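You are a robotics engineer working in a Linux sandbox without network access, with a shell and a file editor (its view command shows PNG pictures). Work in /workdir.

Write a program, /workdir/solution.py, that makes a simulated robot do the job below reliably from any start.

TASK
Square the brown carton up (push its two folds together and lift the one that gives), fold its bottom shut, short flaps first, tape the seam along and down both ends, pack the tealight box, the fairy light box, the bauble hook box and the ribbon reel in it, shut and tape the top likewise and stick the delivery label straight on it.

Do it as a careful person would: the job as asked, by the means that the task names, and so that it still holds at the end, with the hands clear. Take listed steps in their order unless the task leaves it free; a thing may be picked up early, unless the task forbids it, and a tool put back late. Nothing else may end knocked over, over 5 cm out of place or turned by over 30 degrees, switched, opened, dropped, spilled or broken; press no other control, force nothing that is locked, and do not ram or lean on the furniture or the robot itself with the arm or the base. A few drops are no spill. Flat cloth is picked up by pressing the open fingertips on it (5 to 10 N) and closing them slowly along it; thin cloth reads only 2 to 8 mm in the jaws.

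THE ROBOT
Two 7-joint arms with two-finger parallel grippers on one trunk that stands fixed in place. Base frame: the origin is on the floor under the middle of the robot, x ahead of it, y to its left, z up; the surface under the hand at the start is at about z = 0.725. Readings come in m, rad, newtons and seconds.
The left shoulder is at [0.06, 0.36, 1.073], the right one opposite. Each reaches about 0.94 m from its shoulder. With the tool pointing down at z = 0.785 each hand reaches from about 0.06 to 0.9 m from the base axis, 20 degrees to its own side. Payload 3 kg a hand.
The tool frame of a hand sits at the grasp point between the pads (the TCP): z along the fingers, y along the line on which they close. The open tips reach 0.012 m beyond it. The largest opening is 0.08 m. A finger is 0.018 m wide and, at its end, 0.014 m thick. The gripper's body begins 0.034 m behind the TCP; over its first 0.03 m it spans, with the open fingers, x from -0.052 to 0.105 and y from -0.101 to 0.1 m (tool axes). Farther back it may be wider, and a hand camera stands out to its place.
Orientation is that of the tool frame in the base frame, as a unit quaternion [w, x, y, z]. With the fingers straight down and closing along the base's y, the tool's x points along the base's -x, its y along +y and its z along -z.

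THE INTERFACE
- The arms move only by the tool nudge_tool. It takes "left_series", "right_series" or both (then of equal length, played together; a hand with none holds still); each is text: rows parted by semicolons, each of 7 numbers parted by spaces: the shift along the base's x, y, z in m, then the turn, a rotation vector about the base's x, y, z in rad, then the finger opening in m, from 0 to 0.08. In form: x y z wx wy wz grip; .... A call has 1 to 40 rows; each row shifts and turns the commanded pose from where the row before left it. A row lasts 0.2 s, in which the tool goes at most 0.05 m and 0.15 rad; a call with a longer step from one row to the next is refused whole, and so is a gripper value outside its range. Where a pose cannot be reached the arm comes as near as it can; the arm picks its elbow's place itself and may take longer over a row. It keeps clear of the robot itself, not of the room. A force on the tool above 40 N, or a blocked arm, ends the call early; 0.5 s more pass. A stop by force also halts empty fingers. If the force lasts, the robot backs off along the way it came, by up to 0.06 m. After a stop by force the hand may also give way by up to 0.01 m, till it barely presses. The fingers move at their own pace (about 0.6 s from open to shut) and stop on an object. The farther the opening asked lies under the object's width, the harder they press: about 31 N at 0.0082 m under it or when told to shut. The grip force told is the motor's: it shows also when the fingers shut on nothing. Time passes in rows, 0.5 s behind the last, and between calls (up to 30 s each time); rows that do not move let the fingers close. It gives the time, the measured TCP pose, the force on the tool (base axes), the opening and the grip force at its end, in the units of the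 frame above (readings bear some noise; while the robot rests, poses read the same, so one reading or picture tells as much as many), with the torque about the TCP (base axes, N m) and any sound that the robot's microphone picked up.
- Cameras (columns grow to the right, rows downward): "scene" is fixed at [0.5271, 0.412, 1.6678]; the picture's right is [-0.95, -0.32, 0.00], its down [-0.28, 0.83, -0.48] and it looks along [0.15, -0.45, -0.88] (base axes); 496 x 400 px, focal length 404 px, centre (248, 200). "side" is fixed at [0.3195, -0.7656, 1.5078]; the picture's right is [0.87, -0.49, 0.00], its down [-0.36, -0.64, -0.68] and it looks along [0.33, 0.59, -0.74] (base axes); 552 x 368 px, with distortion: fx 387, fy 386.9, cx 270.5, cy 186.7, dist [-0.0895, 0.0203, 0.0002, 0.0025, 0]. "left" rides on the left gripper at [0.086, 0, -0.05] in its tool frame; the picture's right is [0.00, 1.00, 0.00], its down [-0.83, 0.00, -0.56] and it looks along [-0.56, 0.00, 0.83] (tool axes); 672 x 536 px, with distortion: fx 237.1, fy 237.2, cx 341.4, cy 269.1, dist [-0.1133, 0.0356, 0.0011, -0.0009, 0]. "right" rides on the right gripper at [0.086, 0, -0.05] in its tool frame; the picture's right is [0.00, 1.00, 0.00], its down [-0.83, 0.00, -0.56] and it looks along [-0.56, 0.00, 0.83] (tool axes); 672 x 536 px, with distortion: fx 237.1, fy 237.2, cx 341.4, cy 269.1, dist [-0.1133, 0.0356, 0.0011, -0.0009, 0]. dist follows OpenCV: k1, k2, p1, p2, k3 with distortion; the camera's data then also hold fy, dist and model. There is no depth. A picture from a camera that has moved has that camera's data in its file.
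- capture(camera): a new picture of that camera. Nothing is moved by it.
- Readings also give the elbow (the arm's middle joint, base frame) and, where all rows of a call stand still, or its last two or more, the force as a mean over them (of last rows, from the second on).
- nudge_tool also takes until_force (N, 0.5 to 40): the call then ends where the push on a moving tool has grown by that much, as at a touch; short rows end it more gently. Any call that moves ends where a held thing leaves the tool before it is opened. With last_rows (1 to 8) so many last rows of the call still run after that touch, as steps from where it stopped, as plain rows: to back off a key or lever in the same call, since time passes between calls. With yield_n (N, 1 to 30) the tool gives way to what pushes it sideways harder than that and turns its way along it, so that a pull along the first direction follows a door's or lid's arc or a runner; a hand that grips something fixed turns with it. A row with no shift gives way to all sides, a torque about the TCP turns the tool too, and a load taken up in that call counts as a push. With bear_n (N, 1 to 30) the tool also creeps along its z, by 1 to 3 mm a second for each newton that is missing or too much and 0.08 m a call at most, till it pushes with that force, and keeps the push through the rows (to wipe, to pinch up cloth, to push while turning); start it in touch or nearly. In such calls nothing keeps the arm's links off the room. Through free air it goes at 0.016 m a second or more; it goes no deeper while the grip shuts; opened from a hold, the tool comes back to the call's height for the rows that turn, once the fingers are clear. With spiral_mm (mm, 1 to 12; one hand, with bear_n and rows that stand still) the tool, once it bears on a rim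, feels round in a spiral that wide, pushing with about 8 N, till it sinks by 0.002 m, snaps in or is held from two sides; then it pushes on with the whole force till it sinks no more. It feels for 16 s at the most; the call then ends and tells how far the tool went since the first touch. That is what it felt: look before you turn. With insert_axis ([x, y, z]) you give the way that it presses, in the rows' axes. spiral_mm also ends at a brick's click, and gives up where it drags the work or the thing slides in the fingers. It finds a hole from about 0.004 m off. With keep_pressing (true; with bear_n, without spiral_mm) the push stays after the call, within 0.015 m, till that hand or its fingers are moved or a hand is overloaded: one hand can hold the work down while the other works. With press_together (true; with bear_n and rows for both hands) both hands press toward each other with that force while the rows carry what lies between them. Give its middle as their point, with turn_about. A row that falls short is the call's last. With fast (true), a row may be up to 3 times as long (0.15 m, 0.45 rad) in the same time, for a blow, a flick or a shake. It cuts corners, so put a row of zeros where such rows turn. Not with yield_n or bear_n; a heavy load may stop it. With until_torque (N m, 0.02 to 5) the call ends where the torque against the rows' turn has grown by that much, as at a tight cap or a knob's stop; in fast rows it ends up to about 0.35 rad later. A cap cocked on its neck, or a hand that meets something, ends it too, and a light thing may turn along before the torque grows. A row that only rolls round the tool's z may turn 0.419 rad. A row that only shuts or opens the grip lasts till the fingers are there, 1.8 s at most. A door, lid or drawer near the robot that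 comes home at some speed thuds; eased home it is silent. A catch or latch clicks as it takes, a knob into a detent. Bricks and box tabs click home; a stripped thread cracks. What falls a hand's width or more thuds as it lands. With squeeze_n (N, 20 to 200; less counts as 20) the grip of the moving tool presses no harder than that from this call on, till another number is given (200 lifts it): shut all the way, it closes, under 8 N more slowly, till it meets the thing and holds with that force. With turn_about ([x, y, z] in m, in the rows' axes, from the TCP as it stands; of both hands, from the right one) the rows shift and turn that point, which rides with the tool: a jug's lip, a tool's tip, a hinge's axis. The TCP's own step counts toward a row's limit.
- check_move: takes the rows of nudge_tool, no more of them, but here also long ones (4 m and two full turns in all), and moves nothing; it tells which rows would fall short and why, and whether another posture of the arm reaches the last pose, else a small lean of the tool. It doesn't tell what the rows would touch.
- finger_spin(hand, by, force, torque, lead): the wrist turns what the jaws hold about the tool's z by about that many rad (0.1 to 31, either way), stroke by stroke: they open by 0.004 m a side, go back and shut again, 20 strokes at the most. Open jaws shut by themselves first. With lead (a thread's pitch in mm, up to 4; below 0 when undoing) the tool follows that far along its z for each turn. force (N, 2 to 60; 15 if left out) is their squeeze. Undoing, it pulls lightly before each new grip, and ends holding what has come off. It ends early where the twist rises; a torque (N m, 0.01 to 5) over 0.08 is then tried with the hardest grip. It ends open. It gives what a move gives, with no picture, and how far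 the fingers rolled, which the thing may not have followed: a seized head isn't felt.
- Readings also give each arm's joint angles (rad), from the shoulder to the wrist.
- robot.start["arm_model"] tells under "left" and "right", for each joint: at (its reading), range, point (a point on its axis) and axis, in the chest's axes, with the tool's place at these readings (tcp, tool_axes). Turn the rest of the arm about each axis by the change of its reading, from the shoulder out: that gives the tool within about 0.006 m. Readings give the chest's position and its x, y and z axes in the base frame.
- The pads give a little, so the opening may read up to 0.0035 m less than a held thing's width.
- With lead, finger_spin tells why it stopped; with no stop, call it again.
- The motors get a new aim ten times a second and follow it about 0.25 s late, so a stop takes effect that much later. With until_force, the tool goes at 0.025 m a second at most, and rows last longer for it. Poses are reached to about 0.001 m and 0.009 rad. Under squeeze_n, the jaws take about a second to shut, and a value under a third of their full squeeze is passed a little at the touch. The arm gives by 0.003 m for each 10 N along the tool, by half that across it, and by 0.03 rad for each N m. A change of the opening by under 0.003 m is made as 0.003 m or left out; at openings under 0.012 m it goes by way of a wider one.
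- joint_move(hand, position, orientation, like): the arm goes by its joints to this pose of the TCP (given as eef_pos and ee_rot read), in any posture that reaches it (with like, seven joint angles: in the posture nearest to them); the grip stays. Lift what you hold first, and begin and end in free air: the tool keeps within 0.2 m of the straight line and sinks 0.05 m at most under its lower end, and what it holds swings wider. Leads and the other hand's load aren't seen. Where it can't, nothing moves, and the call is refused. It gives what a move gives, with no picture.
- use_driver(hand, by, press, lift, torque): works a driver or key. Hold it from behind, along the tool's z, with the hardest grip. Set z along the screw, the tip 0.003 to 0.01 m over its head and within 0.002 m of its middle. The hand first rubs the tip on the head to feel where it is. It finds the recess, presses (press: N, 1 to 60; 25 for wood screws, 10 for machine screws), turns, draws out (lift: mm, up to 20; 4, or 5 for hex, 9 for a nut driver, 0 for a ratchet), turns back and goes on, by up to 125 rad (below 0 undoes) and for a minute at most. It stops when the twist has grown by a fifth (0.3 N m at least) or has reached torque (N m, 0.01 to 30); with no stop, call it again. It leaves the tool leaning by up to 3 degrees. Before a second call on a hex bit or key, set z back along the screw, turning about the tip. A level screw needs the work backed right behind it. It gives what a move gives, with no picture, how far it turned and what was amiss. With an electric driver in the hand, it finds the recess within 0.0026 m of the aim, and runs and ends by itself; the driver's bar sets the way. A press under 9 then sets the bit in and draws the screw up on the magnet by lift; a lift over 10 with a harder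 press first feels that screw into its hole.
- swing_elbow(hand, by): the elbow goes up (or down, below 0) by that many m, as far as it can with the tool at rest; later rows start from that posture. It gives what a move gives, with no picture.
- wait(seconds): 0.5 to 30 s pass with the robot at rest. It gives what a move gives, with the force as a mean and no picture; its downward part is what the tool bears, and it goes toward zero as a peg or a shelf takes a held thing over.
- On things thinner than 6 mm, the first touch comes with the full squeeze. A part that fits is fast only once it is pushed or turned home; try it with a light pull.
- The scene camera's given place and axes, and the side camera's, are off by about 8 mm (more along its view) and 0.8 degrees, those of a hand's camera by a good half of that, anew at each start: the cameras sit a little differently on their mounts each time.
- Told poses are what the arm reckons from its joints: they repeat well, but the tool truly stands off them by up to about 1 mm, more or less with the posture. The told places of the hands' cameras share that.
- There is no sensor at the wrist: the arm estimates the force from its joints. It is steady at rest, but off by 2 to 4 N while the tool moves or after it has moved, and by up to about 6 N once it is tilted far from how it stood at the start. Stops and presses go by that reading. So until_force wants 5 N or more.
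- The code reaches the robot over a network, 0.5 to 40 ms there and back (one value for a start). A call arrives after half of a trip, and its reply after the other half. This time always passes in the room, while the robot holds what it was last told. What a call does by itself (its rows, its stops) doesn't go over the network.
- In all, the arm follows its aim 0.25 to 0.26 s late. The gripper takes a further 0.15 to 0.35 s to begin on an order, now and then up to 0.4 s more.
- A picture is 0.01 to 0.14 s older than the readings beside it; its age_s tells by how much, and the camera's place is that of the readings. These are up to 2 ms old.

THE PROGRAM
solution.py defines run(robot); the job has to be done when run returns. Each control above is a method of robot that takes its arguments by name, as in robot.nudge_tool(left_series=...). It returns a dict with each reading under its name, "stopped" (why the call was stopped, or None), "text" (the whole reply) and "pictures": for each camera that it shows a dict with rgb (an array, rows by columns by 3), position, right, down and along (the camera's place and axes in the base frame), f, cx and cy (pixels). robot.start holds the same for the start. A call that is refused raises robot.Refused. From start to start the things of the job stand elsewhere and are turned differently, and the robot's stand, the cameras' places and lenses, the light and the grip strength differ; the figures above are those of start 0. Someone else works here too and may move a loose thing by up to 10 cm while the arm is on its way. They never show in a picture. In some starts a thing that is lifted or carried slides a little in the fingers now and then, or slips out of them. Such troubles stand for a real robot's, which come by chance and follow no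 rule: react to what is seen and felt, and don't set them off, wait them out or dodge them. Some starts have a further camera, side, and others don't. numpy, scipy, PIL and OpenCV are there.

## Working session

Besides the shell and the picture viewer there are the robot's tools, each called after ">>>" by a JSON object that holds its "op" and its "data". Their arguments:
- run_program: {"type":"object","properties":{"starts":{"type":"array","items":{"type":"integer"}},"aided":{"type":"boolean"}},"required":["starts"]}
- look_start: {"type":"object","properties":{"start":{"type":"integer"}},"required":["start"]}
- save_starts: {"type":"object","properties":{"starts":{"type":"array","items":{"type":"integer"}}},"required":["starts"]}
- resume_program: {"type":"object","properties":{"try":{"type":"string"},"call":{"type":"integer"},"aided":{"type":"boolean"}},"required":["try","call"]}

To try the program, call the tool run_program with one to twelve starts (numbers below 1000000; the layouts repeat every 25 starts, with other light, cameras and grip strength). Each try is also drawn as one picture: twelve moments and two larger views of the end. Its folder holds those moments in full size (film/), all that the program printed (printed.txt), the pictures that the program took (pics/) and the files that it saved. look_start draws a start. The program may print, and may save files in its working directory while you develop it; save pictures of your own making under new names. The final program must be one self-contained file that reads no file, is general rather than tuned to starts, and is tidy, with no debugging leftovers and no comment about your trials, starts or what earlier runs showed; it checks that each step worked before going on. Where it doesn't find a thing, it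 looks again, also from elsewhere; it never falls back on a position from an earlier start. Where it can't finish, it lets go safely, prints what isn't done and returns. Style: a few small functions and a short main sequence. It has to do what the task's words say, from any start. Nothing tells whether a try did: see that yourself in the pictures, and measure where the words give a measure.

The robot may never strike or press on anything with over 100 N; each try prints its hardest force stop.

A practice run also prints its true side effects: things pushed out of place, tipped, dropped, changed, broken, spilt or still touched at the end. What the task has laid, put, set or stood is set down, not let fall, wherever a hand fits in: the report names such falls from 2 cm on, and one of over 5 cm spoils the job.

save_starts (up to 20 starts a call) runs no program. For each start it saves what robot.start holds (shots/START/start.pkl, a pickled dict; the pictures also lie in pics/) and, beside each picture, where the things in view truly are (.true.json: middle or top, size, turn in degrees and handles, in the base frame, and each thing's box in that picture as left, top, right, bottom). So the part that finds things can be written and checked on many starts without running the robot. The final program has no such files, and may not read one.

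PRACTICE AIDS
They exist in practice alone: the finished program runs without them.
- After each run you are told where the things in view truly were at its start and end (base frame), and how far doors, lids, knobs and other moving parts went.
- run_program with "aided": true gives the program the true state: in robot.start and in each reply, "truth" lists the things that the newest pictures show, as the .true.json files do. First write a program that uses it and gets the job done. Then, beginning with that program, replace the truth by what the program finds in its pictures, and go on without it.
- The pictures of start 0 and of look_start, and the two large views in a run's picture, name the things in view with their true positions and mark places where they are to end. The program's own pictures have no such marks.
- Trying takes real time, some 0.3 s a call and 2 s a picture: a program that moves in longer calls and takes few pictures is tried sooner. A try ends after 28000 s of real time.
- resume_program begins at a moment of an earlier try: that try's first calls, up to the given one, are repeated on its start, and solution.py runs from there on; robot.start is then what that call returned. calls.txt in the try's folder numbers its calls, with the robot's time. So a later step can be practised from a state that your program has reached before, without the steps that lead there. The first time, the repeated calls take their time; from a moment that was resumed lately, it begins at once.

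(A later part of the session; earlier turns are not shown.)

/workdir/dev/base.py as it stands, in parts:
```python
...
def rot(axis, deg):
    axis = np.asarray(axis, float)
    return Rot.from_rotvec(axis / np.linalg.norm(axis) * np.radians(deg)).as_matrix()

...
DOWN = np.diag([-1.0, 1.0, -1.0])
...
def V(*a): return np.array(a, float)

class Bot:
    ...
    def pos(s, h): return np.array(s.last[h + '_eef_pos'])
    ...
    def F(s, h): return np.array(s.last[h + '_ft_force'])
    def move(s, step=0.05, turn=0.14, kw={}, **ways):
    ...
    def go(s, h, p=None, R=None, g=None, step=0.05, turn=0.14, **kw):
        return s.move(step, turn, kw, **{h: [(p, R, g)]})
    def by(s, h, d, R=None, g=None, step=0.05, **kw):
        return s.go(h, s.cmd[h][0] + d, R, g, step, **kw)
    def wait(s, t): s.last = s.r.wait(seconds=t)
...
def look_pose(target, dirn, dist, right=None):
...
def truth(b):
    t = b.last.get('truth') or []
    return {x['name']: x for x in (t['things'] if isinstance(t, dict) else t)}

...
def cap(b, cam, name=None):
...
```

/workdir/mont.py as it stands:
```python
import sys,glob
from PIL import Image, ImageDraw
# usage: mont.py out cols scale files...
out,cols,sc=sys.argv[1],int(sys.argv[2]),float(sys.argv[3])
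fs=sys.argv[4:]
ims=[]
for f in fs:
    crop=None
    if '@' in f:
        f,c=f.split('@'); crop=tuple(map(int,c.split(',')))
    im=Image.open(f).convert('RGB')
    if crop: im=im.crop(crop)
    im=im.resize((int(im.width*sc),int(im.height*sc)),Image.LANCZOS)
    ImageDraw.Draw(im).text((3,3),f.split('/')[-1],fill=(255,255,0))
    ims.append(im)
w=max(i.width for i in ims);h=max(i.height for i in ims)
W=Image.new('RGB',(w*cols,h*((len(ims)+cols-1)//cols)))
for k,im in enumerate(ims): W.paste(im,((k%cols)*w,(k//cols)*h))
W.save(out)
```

>>> {"op": "resume_program", "data": {"try": "036_start18", "call": 143, "aided": true}}

```text
start 18: the program ran to its end; ended at 373 s after 18 calls; force stops 0; side effects: order label is still touched; picture: runs/037_start18/film.png
truly, at the start (base frame, m): brown carton middle [0.701, -0.12, 0.727], turned -90.0 degrees; tealight box middle [0.569, 0.19, 0.743], turned 88.0 degrees; brown carton inside top [0.656, -0.12, 0.803], turned -90.0 degrees; fairy light box middle [0.695, 0.219, 0.745], turned -19.0 degrees; bauble hook box middle [0.781, 0.293, 0.737], turned -85.0 degrees; ribbon reel middle [0.818, 0.058, 0.74], turned 21.0 degrees; delivery label middle [0.801, -0.645, 0.8], turned -90.0 degrees; brown carton back bottom flap middle [0.612, -0.27, 0.736], turned to 0.0 degrees (shut 90.0, open 0.0); brown carton front bottom flap middle [0.612, -0.12, 0.727], turned to 0.0 degrees (shut 90.0, open 0.0); brown carton left bottom flap middle [0.616, -0.085, 0.733], turned to 0.0 degrees (shut 90.0, open 0.0); brown carton back wall middle [0.701, -0.27, 0.736], turned to 178.0 degrees (shut 90.0, open 0.0); brown carton left wall middle [0.701, -0.085, 0.733], turned to 2.0 degrees (shut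 90.0, open 0.0); brown carton back top flap middle [0.79, -0.27, 0.736], turned to 0.0 degrees (shut 90.0, open 0.0); brown carton front top flap middle [0.79, -0.12, 0.727], turned to 0.0 degrees (shut 90.0, open 0.0); brown carton left top flap middle [0.786, -0.085, 0.733], turned to 0.0 degrees (shut 90.0, open 0.0)
truly, at the end (base frame, m): brown carton middle [0.635, -0.063, 0.851], turned -180.0 degrees; tealight box middle [0.569, 0.19, 0.743], turned 88.0 degrees; brown carton inside top [0.635, -0.14, 0.896], turned -180.0 degrees; fairy light box middle [0.695, 0.219, 0.745], turned -19.0 degrees; bauble hook box middle [0.781, 0.293, 0.737], turned -85.0 degrees; ribbon reel middle [0.818, 0.058, 0.74], turned 21.0 degrees; delivery label middle [0.743, -0.645, 0.91], turned -90.0 degrees; label feeder middle [0.828, -0.645, 0.762], turned -90.0 degrees; red tape gun middle [0.725, -0.483, 0.754], turned 5.0 degrees; brown carton front bottom flap middle [0.635, -0.101, 0.902], turned to 90.3 degrees (shut 90.0, open 0.0); brown carton right bottom flap middle [0.558, -0.141, 0.898], turned to 89.9 degrees (shut 90.0, open 0.0); brown carton right wall middle [0.52, -0.14, 0.851], turned to 87.5 degrees (shut 90.0, open 0.0); brown carton front top flap middle [0.635, -0.064, 0.763], turned to 1.9 degrees (shut 90.0, open 0.0); brown carton left bottom flap middle [0.706, -0.138, 0.898], turned to 89.9 degrees (shut 90.0, open 0.0); brown carton back bottom flap middle [0.629, -0.178, 0.902], turned to 90.2 degrees (shut 90.0, open 0.0); brown carton left wall middle [0.744, -0.14, 0.851], turned to 87.5 degrees (shut 90.0, open 0.0)
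truly, parts that move: brown carton back bottom flap turns from 90 (shut) to 0 (open) degrees: 0 at the start, 0 to 90.2 on the way, 90.2 at the end; brown carton front bottom flap turns from 90 (shut) to 0 (open) degrees: 0 at the start, 0 to 90.3 on the way, 90.3 at the end; brown carton left bottom flap turns from 90 (shut) to 0 (open) degrees: 0 at the start, 0 to 89.9 on the way, 89.9 at the end; brown carton back wall turns from 90 (shut) to 0 (open) degrees: 178 at the start, 92.5 to 178 on the way, 92.5 at the end; brown carton left wall turns from 90 (shut) to 0 (open) degrees: 2 at the start, 2 to 87.5 on the way, 87.5 at the end; brown carton back top flap turns from 90 (shut) to 0 (open) degrees: 0 at the start, 0 to 0.5 on the way, 0.5 at the end; brown carton front top flap turns from 90 (shut) to 0 (open) degrees: 0 at the start, 0 to 1.9 on the way, 1.9 at the end; brown carton left top flap turns from 90 (shut) to 0 (open) degrees: 0 at the start, 0 to 0 on the way, 0 at the end
in [ 0.752 -0.645  0.807] [-0.8 -1.4  0.4] 0.0299 ([0.801, -0.645, 0.8], -90.0, 0, [0.799, 0.801])
shut [ 0.753 -0.646  0.817] [ 0.6  0.8 18.7] 0.0004 ([0.804, -0.645, 0.81], -90.0, 0, [0.8, 0.819])
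1 [ 0.748 -0.646  0.822] [ 1.6 -1.2  0.1] 0.0003 ([0.798, -0.645, 0.812], -90.0, 5, [0.8, 0.825])
2 [ 0.744 -0.646  0.839] [ 0.1 -0.4  0.2] 0.0003 ([0.793, -0.645, 0.82], -90.0, 21, [0.8, 0.841])
3 [ 0.74  -0.646  0.854] [ 0.9 -0.8  0.6] 0.0003 ([0.786, -0.645, 0.828], -90.0, 31, [0.8, 0.857])
4 [ 0.736 -0.646  0.87 ] [ 0.3 -1.   0.3] 0.0003 ([0.777, -0.645, 0.836], -90.0, 42, [0.8, 0.873])
5 [ 0.732 -0.646  0.886] [ 0.2 -0.6 -0.8] 0.0003 ([0.771, -0.644, 0.851], -90.0, 45, [0.812, 0.889])
up [ 0.704 -0.646  0.946] [ 0.3 -0.6 -0.3] 0.0003 ([0.743, -0.645, 0.91], -90.0, 45, [0.872, 0.949])
up [ 0.704 -0.646  0.946] [ 0.2 -0.4 -0.3] 0.0003 ([0.743, -0.645, 0.91], -90.0, 45, [0.872, 0.948])
```

```bash
cd /workdir; r=$(ls -d runs/* | tail -1); tail -2 $r/calls.txt; rm -f v/a.png; python3 mont.py v/a.png 3 0.8 $r/s[0-3].png $r/s5.png $r/s6.png
```

```text
160 373.2 s capture
161 373.3 s capture
```

View /workdir/v/a.png

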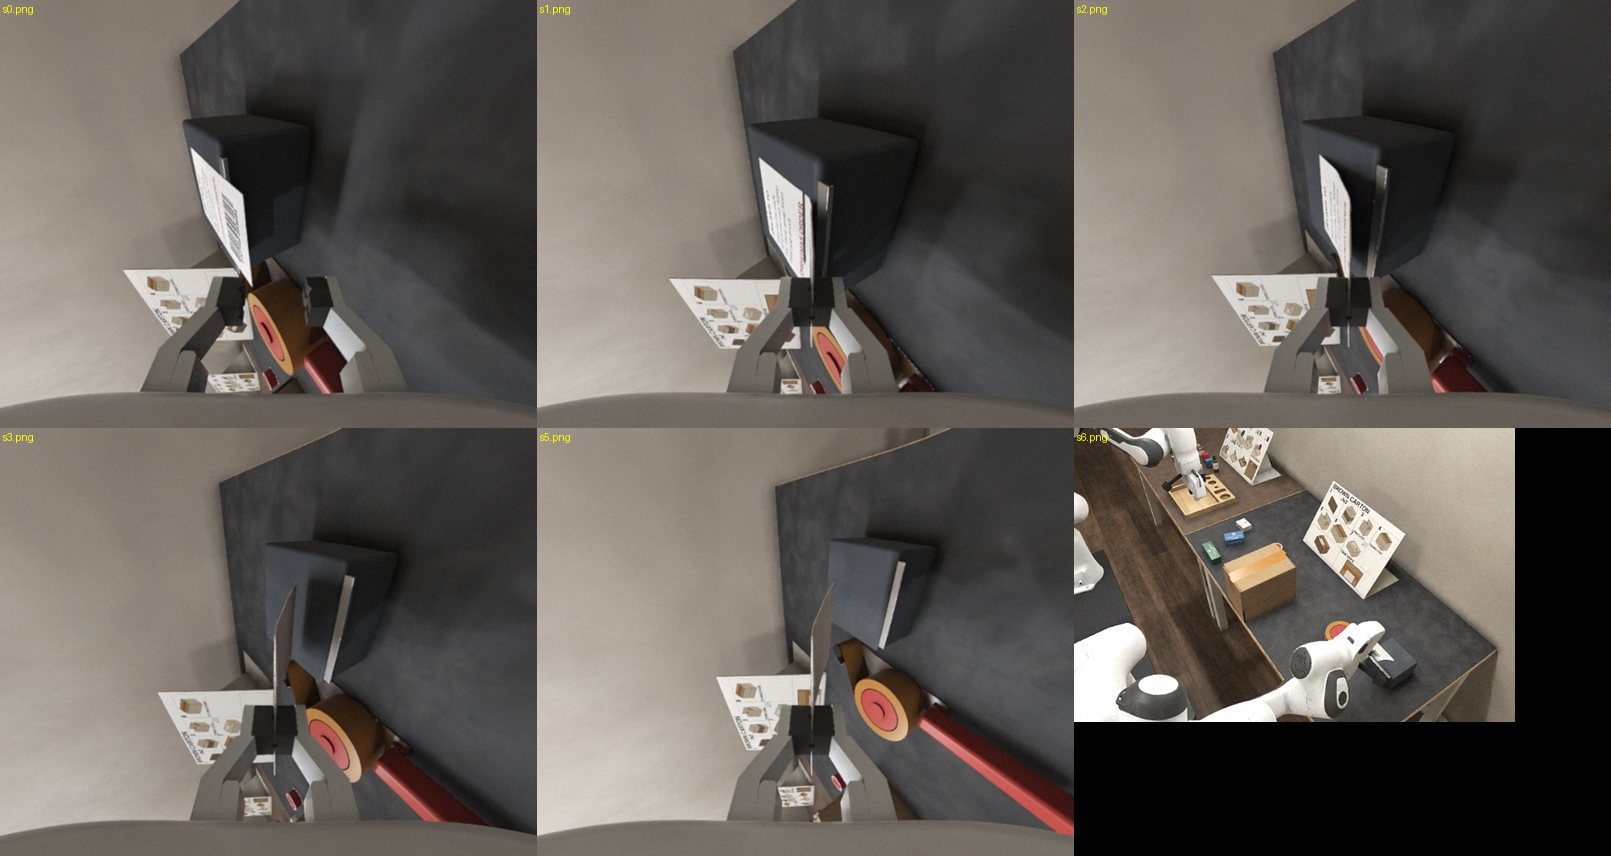

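```bash
cd /workdir; cp dev/e2.py dev/e_label1.py
cat > dev/e2.py <<'E'
def run(robot):
    b = Bot(robot); cap(b, 'scene')
    def L(tag):
        t = truth(b).get('delivery label'); extra = [l[7:] for l in b.last['text'].split('\n') if 'heard' in l]
        print(tag, b.pos('right').round(3), b.F('right').round(1), b.last['right_width'], t and (t['centre'], t['yaw'], t['tilt'], t['foot_top_z']), *extra)
    R = lambda be: rot(Y, be - 90) @ rot(Z, 90) @ DOWN
    tip = lambda p, be, g=None: (np.array(p) - 0.012 * R(be)[:, 2], R(be), g)
    cx, cy, top = 0.632, -0.14, 0.9043
    E = V(cx + 0.057, cy - 0.03, top)
    d = lambda a: V(-np.cos(np.radians(a)), 0, np.sin(np.radians(a)))
    p, RL = look_pose(V(cx, cy - 0.03, top), (0, -1, -0.7), 0.25, -X)
    b.move(right=[tip(V(0.66, -0.5, 1.05), 35), tip(E + 0.096 * d(45) + 0.04 * Z, 35), tip(E + 0.096 * d(45) + 0.003 * Z, 35)], left=[(V(cx, cy + 0.25, 1.1), rot(Z, -90) @ DOWN), (V(cx, cy + 0.2, 1.03), rot(X, -30) @ rot(Z, -90) @ DOWN)]); cap(b, 'left'); L('over')
    def lay(s):
        a1, a2, a3 = 52 * (1 - s) ** 2, 46 * (1 - s), 35 + 15 * s
        return tip(E + 0.038 * d(a1) + 0.038 * d(a2) + 0.02 * d(a3), a3)
    for s in (0.25, 0.5, 0.75, 1):
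        b.move(0.004, right=[lay(s - 0.125), lay(s)]); L(s)
    cap(b, 'left', 's0'); cap(b, 'right', 's1')
    b.by('right', -0.002 * Z); L('press'); b.by('right', 0.002 * Z)
    b.go('right', g=0.008); L('open'); cap(b, 'right', 's2')
    for k in range(3):
        b.by('right', 0.01 * d(35), step=0.004); L('back')
    cap(b, 'left', 's3')
    b.by('right', 0.06 * d(50), step=0.01); L('away'); b.wait(2); L('away')
    cap(b, 'left', 's4'); cap(b, 'right', 's5')
E
cat dev/base.py dev/e2.py > solution.py; python3 fake.py
```

```text
dry run done 12 calls
```

>>> {"op": "resume_program", "data": {"try": "037_start18", "call": 161, "aided": true}}

```text
start 18: the program ran to its end; ended at 396 s after 21 calls; force stops 0; side effects: none; picture: runs/038_start18/film.png
truly, at the start (base frame, m): brown carton middle [0.701, -0.12, 0.727], turned -90.0 degrees; tealight box middle [0.569, 0.19, 0.743], turned 88.0 degrees; brown carton inside top [0.656, -0.12, 0.803], turned -90.0 degrees; fairy light box middle [0.695, 0.219, 0.745], turned -19.0 degrees; bauble hook box middle [0.781, 0.293, 0.737], turned -85.0 degrees; ribbon reel middle [0.818, 0.058, 0.74], turned 21.0 degrees; delivery label middle [0.801, -0.645, 0.8], turned -90.0 degrees; brown carton back bottom flap middle [0.612, -0.27, 0.736], turned to 0.0 degrees (shut 90.0, open 0.0); brown carton front bottom flap middle [0.612, -0.12, 0.727], turned to 0.0 degrees (shut 90.0, open 0.0); brown carton left bottom flap middle [0.616, -0.085, 0.733], turned to 0.0 degrees (shut 90.0, open 0.0); brown carton back wall middle [0.701, -0.27, 0.736], turned to 178.0 degrees (shut 90.0, open 0.0); brown carton left wall middle [0.701, -0.085, 0.733], turned to 2.0 degrees (shut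 90.0, open 0.0); brown carton back top flap middle [0.79, -0.27, 0.736], turned to 0.0 degrees (shut 90.0, open 0.0); brown carton front top flap middle [0.79, -0.12, 0.727], turned to 0.0 degrees (shut 90.0, open 0.0); brown carton left top flap middle [0.786, -0.085, 0.733], turned to 0.0 degrees (shut 90.0, open 0.0)
truly, at the end (base frame, m): brown carton middle [0.573, -0.086, 0.851], turned 172.0 degrees; tealight box middle [0.569, 0.19, 0.743], turned 88.0 degrees; brown carton inside top [0.563, -0.162, 0.896], turned 172.0 degrees; fairy light box middle [0.695, 0.219, 0.745], turned -19.0 degrees; bauble hook box middle [0.781, 0.293, 0.737], turned -85.0 degrees; ribbon reel middle [0.818, 0.058, 0.74], turned 21.0 degrees; delivery label middle [0.599, -0.186, 0.904], turned -102.0 degrees; brown carton back bottom flap middle [0.551, -0.2, 0.902], turned to 90.1 degrees (shut 90.0, open 0.0); brown carton right bottom flap middle [0.486, -0.154, 0.898], turned to 89.9 degrees (shut 90.0, open 0.0); brown carton front bottom flap middle [0.568, -0.124, 0.902], turned to 90.2 degrees (shut 90.0, open 0.0); brown carton left bottom flap middle [0.633, -0.17, 0.898], turned to 89.9 degrees (shut 90.0, open 0.0); brown carton back wall middle [0.546, -0.238, 0.851], turned to 92.5 degrees (shut 90.0, open 0.0); brown carton right wall middle [0.449, -0.147, 0.851], turned to 87.5 degrees (shut 90.0, open 0.0); brown carton left wall middle [0.67, -0.177, 0.851], turned to 87.5 degrees (shut 90.0, open 0.0); brown carton back top flap middle [0.546, -0.237, 0.763], turned to 1.0 degrees (shut 90.0, open 0.0); brown carton right top flap middle [0.449, -0.147, 0.767], turned to 0.1 degrees (shut 90.0, open 0.0)
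truly, parts that move: brown carton back bottom flap turns from 90 (shut) to 0 (open) degrees: 0 at the start, 0 to 90.2 on the way, 90.1 at the end; brown carton front bottom flap turns from 90 (shut) to 0 (open) degrees: 0 at the start, 0 to 90.3 on the way, 90.2 at the end; brown carton left bottom flap turns from 90 (shut) to 0 (open) degrees: 0 at the start, 0 to 89.9 on the way, 89.9 at the end; brown carton back wall turns from 90 (shut) to 0 (open) degrees: 178 at the start, 92.5 to 178 on the way, 92.5 at the end; brown carton left wall turns from 90 (shut) to 0 (open) degrees: 2 at the start, 2 to 87.5 on the way, 87.5 at the end; brown carton back top flap turns from 90 (shut) to 0 (open) degrees: 0 at the start, 0 to 1 on the way, 1 at the end; brown carton front top flap turns from 90 (shut) to 0 (open) degrees: 0 at the start, 0 to 1.9 on the way, 1.9 at the end; brown carton left top flap turns from 90 (shut) to 0 (open) degrees: 0 at the start, 0 to 0 on the way, 0 at the end
over [ 0.61  -0.171  0.983] [ 0.4 -1.1 -0.2] 0.0003 ([0.647, -0.17, 0.945], -90.0, 48, [0.905, 0.985])
0.25 [ 0.599 -0.171  0.965] [ 0.6 -0.9  1.9] 0.0003 ([0.643, -0.17, 0.935], -90.0, 34, [0.904, 0.967])
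0.5 [ 0.593 -0.171  0.949] [ 0.  -1.2  0.9] 0.0003 ([0.64, -0.169, 0.928], -90.0, 24, [0.904, 0.952])
0.75 [ 0.592 -0.172  0.937] [ 0.6 -0.4  0.4] 0.0003 ([0.64, -0.17, 0.922], -90.0, 10, [0.904, 0.94])
1 [ 0.592 -0.17   0.931] [-0.7 -0.7  4.5] 0.0003 ([0.64, -0.169, 0.918], -90.0, 0, [0.904, 0.933])
press [ 0.592 -0.17   0.93 ] [-1.1 -1.2  8.5] 0.0003 ([0.639, -0.169, 0.918], -90.0, 0, [0.904, 0.933])
open [ 0.592 -0.171  0.929] [-0.7 -0.4  1. ] 0.0086 ([0.639, -0.17, 0.917], -90.0, 0, [0.904, 0.93])
back [ 0.584 -0.172  0.935] [0.6 0.1 0.5] 0.0086 ([0.629, -0.171, 0.92], -92.0, 0, [0.904, 0.936])
back [ 0.576 -0.171  0.94 ] [ 1.  -0.7  0.8] 0.0086 ([0.621, -0.173, 0.922], -95.0, 11, [0.904, 0.941])
back [ 0.568 -0.171  0.946] [ 1.4 -0.4  0.8] 0.0086 ([0.614, -0.174, 0.925], -96.0, 28, [0.904, 0.946])
away [ 0.529 -0.171  0.992] [1.  0.4 0.7] 0.007 ([0.599, -0.186, 0.904], -102.0, 0, [0.904, 0.904])
away [ 0.529 -0.171  0.992] [1.  0.4 0.7] 0.007 ([0.599, -0.186, 0.904], -102.0, 0, [0.904, 0.904])
```

```bash
cd /workdir; r=$(ls -d runs/* | tail -1); tail -2 $r/calls.txt; rm -f v/a.png; python3 mont.py v/a.png 3 0.8 $r/s[0-5].png
```

```text
181 395.5 s capture
182 395.6 s capture
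```

View /workdir/v/a.png

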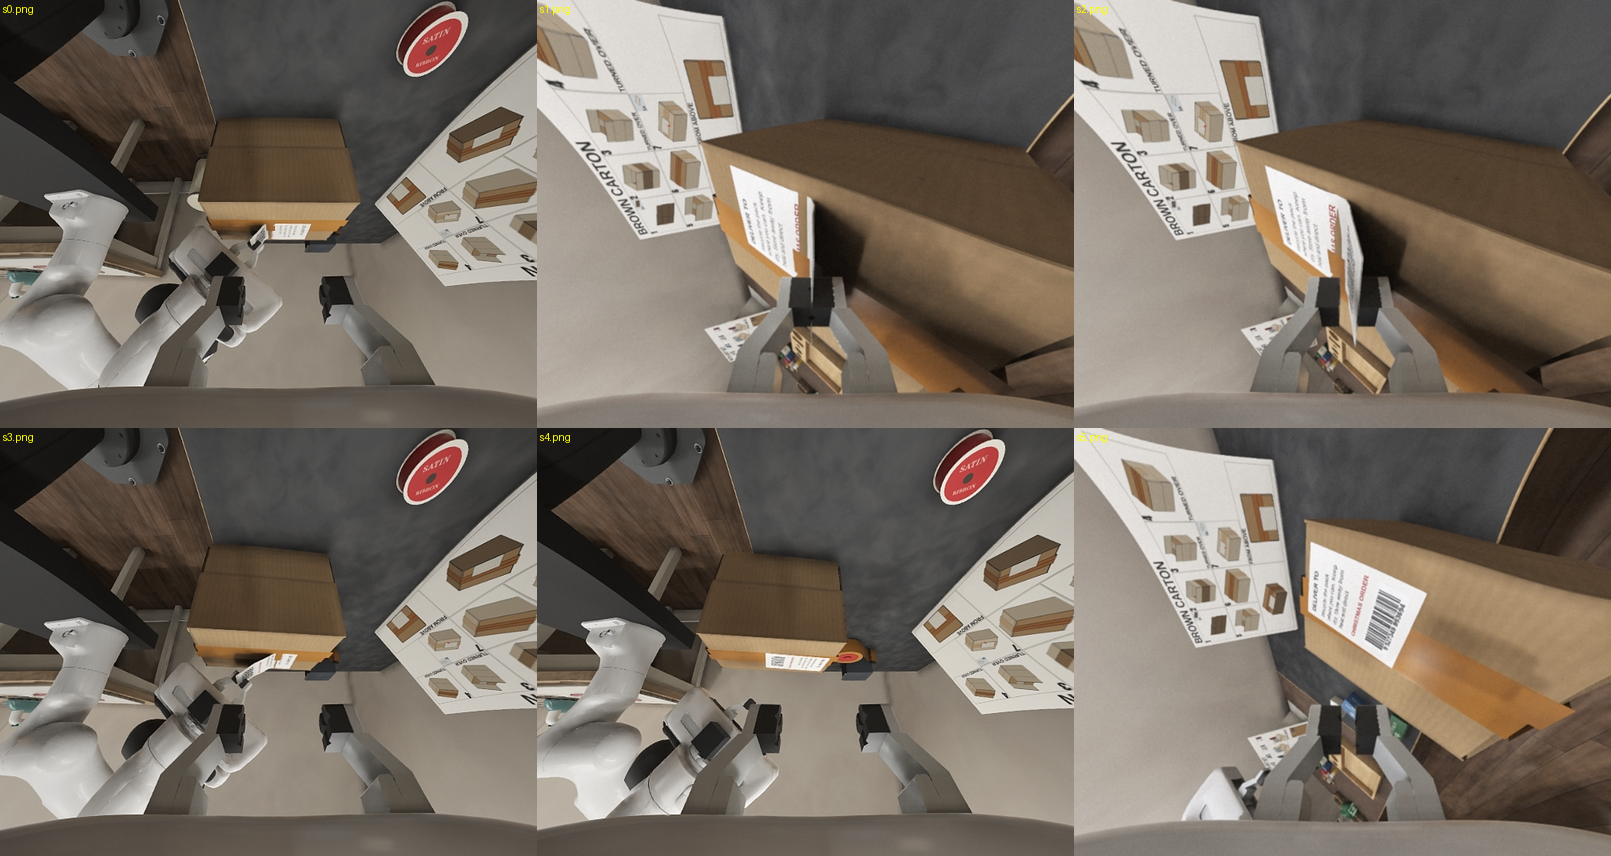

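```bash
cd /workdir; cp dev/e2.py dev/e_label2.py; cp dev/e1.py dev/e_flaps.py
cat > dev/e1.py <<'E'
def run(robot):
    b = Bot(robot)
    cap(b, 'side'); cap(b, 'scene')
    cx, cy, rim = 0.645, -0.149, 0.9025
    def A(tag): 
        T = truth(b); print(tag, [T['brown carton ' + n]['now'] if 'brown carton ' + n in T else None for n in ('right bottom flap', 'left bottom flap', 'front bottom flap', 'back bottom flap', 'left wall')], T.get('brown carton', {}).get('centre'), b.F('left').round(), b.F('right').round())
    up = lambda w, d: (w[0] + d, w[1], w[2])
    def on(out, a, r, R, g, inner=False):
        long_ = abs(out[1]) > 0.5
        t = np.radians(a); hinge = V(cx, cy, rim if long_ else rim - 0.0045) + out * (0.075 if long_ else 0.11)
        d = Z * np.cos(t) - out * np.sin(t); n = (out * np.cos(t) + Z * np.sin(t)) * (-1 if inner else 1)
        sup = 0.009 * abs(n @ R[:, 0]) + (0.012 + g / 2) * abs(n @ R[:, 1])
        return (hinge + r * d + n * (sup + (0 if inner else 0.0)) - 0.012 * R[:, 2], R, g)
    side = lambda s, t: rot(X, -s * t) @ rot(Z, -s * 90) @ DOWN
    out = lambda s, a: on(s * Y, a, 0.062, side(s, 10), 0.04, True)
    b.move(left=[up(out(1, -35), 0.08 * Z), out(1, -35)], right=[up(out(-1, -35), 0.08 * Z), out(-1, -35)])
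    b.move(0.012, left=[out(1, a) for a in range(-40, -111, -5)], right=[out(-1, a) for a in range(-40, -111, -5)]); b.wait(10)
    b.move(0.02, left=[out(1, a) for a in range(-95, -39, 15)] + [up(out(1, -40), 0.09 * Z)], right=[out(-1, a) for a in range(-95, -39, 15)] + [up(out(-1, -40), 0.09 * Z)]); A('rest')
    short = lambda s, a: on(s * X, a, np.interp(a, [20, 90, 135], [0.058, 0.05, 0.04]), rot(Y, s * 5) @ (DOWN if s < 0 else rot(Z, 180) @ DOWN), 0.0)
    b.move(left=[(V(0.48, 0.0, 1.08), short(-1, 0)[1]), up(short(-1, 0), 0.08 * Z), short(-1, 0)], right=[(V(0.72, -0.33, 1.08), short(1, 0)[1]), up(short(1, 0), 0.08 * Z), short(1, 0)])
    def fold(a0, a1): b.move(0.01, left=[short(-1, a) for a in np.linspace(a0, a1, 12)], right=[short(1, a) for a in np.linspace(a0, a1, 12)])
    fold(0, 110); A(110); fold(110, 140); A(140)
    for t in (0.5, 10, 20, 30):
        b.wait(t); A(f'held {t}'); fold(140, 60); A('rest'); fold(60, 140)
    fold(140, 60); b.wait(20); A('rest later')
E
cat dev/base.py dev/e1.py > solution.py; python3 fake.py
```

```text
dry run done 15 calls
```

>>> {"op": "resume_program", "data": {"try": "027_start18", "call": 70, "aided": true}}

```text
start 18: the program crashed; ended at 224 s after 8 calls; force stops 0; side effects: order carton left bottom is still touched; order carton right bottom is still touched; picture: runs/039_start18/film.png
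truly, at the start (base frame, m): brown carton middle [0.701, -0.12, 0.727], turned -90.0 degrees; tealight box middle [0.569, 0.19, 0.743], turned 88.0 degrees; brown carton inside top [0.656, -0.12, 0.803], turned -90.0 degrees; fairy light box middle [0.695, 0.219, 0.745], turned -19.0 degrees; bauble hook box middle [0.781, 0.293, 0.737], turned -85.0 degrees; ribbon reel middle [0.818, 0.058, 0.74], turned 21.0 degrees; delivery label middle [0.801, -0.645, 0.8], turned -90.0 degrees; brown carton back bottom flap middle [0.612, -0.27, 0.736], turned to 0.0 degrees (shut 90.0, open 0.0); brown carton front bottom flap middle [0.612, -0.12, 0.727], turned to 0.0 degrees (shut 90.0, open 0.0); brown carton left bottom flap middle [0.616, -0.085, 0.733], turned to 0.0 degrees (shut 90.0, open 0.0); brown carton back wall middle [0.701, -0.27, 0.736], turned to 178.0 degrees (shut 90.0, open 0.0); brown carton left wall middle [0.701, -0.085, 0.733], turned to 2.0 degrees (shut 90.0, open 0.0); brown carton back top flap middle [0.79, -0.27, 0.736], turned to 0.0 degrees (shut 90.0, open 0.0); brown carton front top flap middle [0.79, -0.12, 0.727], turned to 0.0 degrees (shut 90.0, open 0.0); brown carton left top flap middle [0.786, -0.085, 0.733], turned to 0.0 degrees (shut 90.0, open 0.0)
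truly, at the end (base frame, m): brown carton middle [0.654, -0.072, 0.851], turned -179.0 degrees; tealight box middle [0.569, 0.19, 0.743], turned 88.0 degrees; brown carton inside top [0.655, -0.149, 0.896], turned -179.0 degrees; fairy light box middle [0.695, 0.219, 0.745], turned -19.0 degrees; bauble hook box middle [0.781, 0.293, 0.737], turned -85.0 degrees; ribbon reel middle [0.818, 0.058, 0.74], turned 21.0 degrees; delivery label middle [0.801, -0.645, 0.8], turned -90.0 degrees; brown carton right bottom flap middle [0.55, -0.152, 0.933], turned to 23.0 degrees (shut 90.0, open 0.0); brown carton left bottom flap middle [0.741, -0.145, 0.932], turned to 27.7 degrees (shut 90.0, open 0.0); brown carton right wall middle [0.535, -0.151, 0.851], turned to 83.6 degrees (shut 90.0, open 0.0); brown carton left wall middle [0.759, -0.147, 0.851], turned to 83.6 degrees (shut 90.0, open 0.0); brown carton front bottom flap middle [0.653, -0.037, 0.918], turned to -65.3 degrees (shut 90.0, open 0.0); brown carton back bottom flap middle [0.641, -0.26, 0.918], turned to -66.2 degrees (shut 90.0, open 0.0); brown carton back wall middle [0.64, -0.225, 0.851], turned to 96.4 degrees (shut 90.0, open 0.0); brown carton right top flap middle [0.535, -0.151, 0.767], turned to 0.1 degrees (shut 90.0, open 0.0); brown carton left top flap middle [0.759, -0.147, 0.767], turned to 0.0 degrees (shut 90.0, open 0.0)
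truly, parts that move: brown carton back bottom flap turns from 90 (shut) to 0 (open) degrees: 0 at the start, -111.3 to 0.5 on the way, -66.2 at the end; brown carton front bottom flap turns from 90 (shut) to 0 (open) degrees: 0 at the start, -109.9 to 0 on the way, -65.3 at the end; brown carton left bottom flap turns from 90 (shut) to 0 (open) degrees: 0 at the start, 0 to 55.2 on the way, 27.7 at the end; brown carton back wall turns from 90 (shut) to 0 (open) degrees: 178 at the start, 45 to 178 on the way, 96.4 at the end; brown carton left wall turns from 90 (shut) to 0 (open) degrees: 2 at the start, 2 to 135 on the way, 83.6 at the end; brown carton back top flap turns from 90 (shut) to 0 (open) degrees: 0 at the start, 0 to 1.1 on the way, 0.7 at the end; brown carton front top flap turns from 90 (shut) to 0 (open) degrees: 0 at the start, 0 to 1.6 on the way, 0.8 at the end; brown carton left top flap turns from 90 (shut) to 0 (open) degrees: 0 at the start, 0 to 0 on the way, 0 at the end
rest [20.2, 25.6, -65.3, -66.2, 85.8] [0.646, -0.072, 0.851] [-0.  1. -0.] [ 0. -0. -0.]
   stopped: stopped in row 7 (left hand): the arm was blocked (hand on something outside); the commanded pose is now the m
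Traceback (most recent call last):
  File "solution.py", line 139, in run
    fold(0, 110); A(110); fold(110, 140); A(140)
    ~~~~^^^^^^^^
  File "solution.py", line 138, in fold
    def fold(a0, a1): b.move(0.01, left=[short(-1, a) for a in np.linspace(a0, a1, 12)], right=[short(1, a) for a in np.linspace(a0, a1, 12)])
                      ~~~~~~^^^^^^^^^^^^^^^^^^^^^^^^^^^^^^^^^^^^^^^^^^^^^^^^^^^^^^^^^^^^^^^^^^^^^^^^^^^^^^^^^^^^^^^^^^^^^^^^^^^^^^^^^^^^^^^^^^
  File "solution.py", line 56, in move
    if (short or s.last['stopped']) and not s.lax and 'until_force' not in kw: raise RuntimeError('abort')
                                                                               ^^^^^^^^^^^^^^^^^^^^^^^^^^^
RuntimeError: abort
```

```bash
cd /workdir; r=runs/039_start18; ls $r/film; python3 - <<'E'
from PIL import Image
im=Image.open('/workdir/runs/039_start18/film.png'); im.crop((0,400,1280,1000)).save('/workdir/v/a.png')
E
```

```text
00_0s.png
01_12s.png
02_22s.png
03_39s.png
04_53s.png
05_67s.png
06_82s.png
07_93s.png
08_105s.png
09_179s.png
10_197s.png
11_224s.png
```

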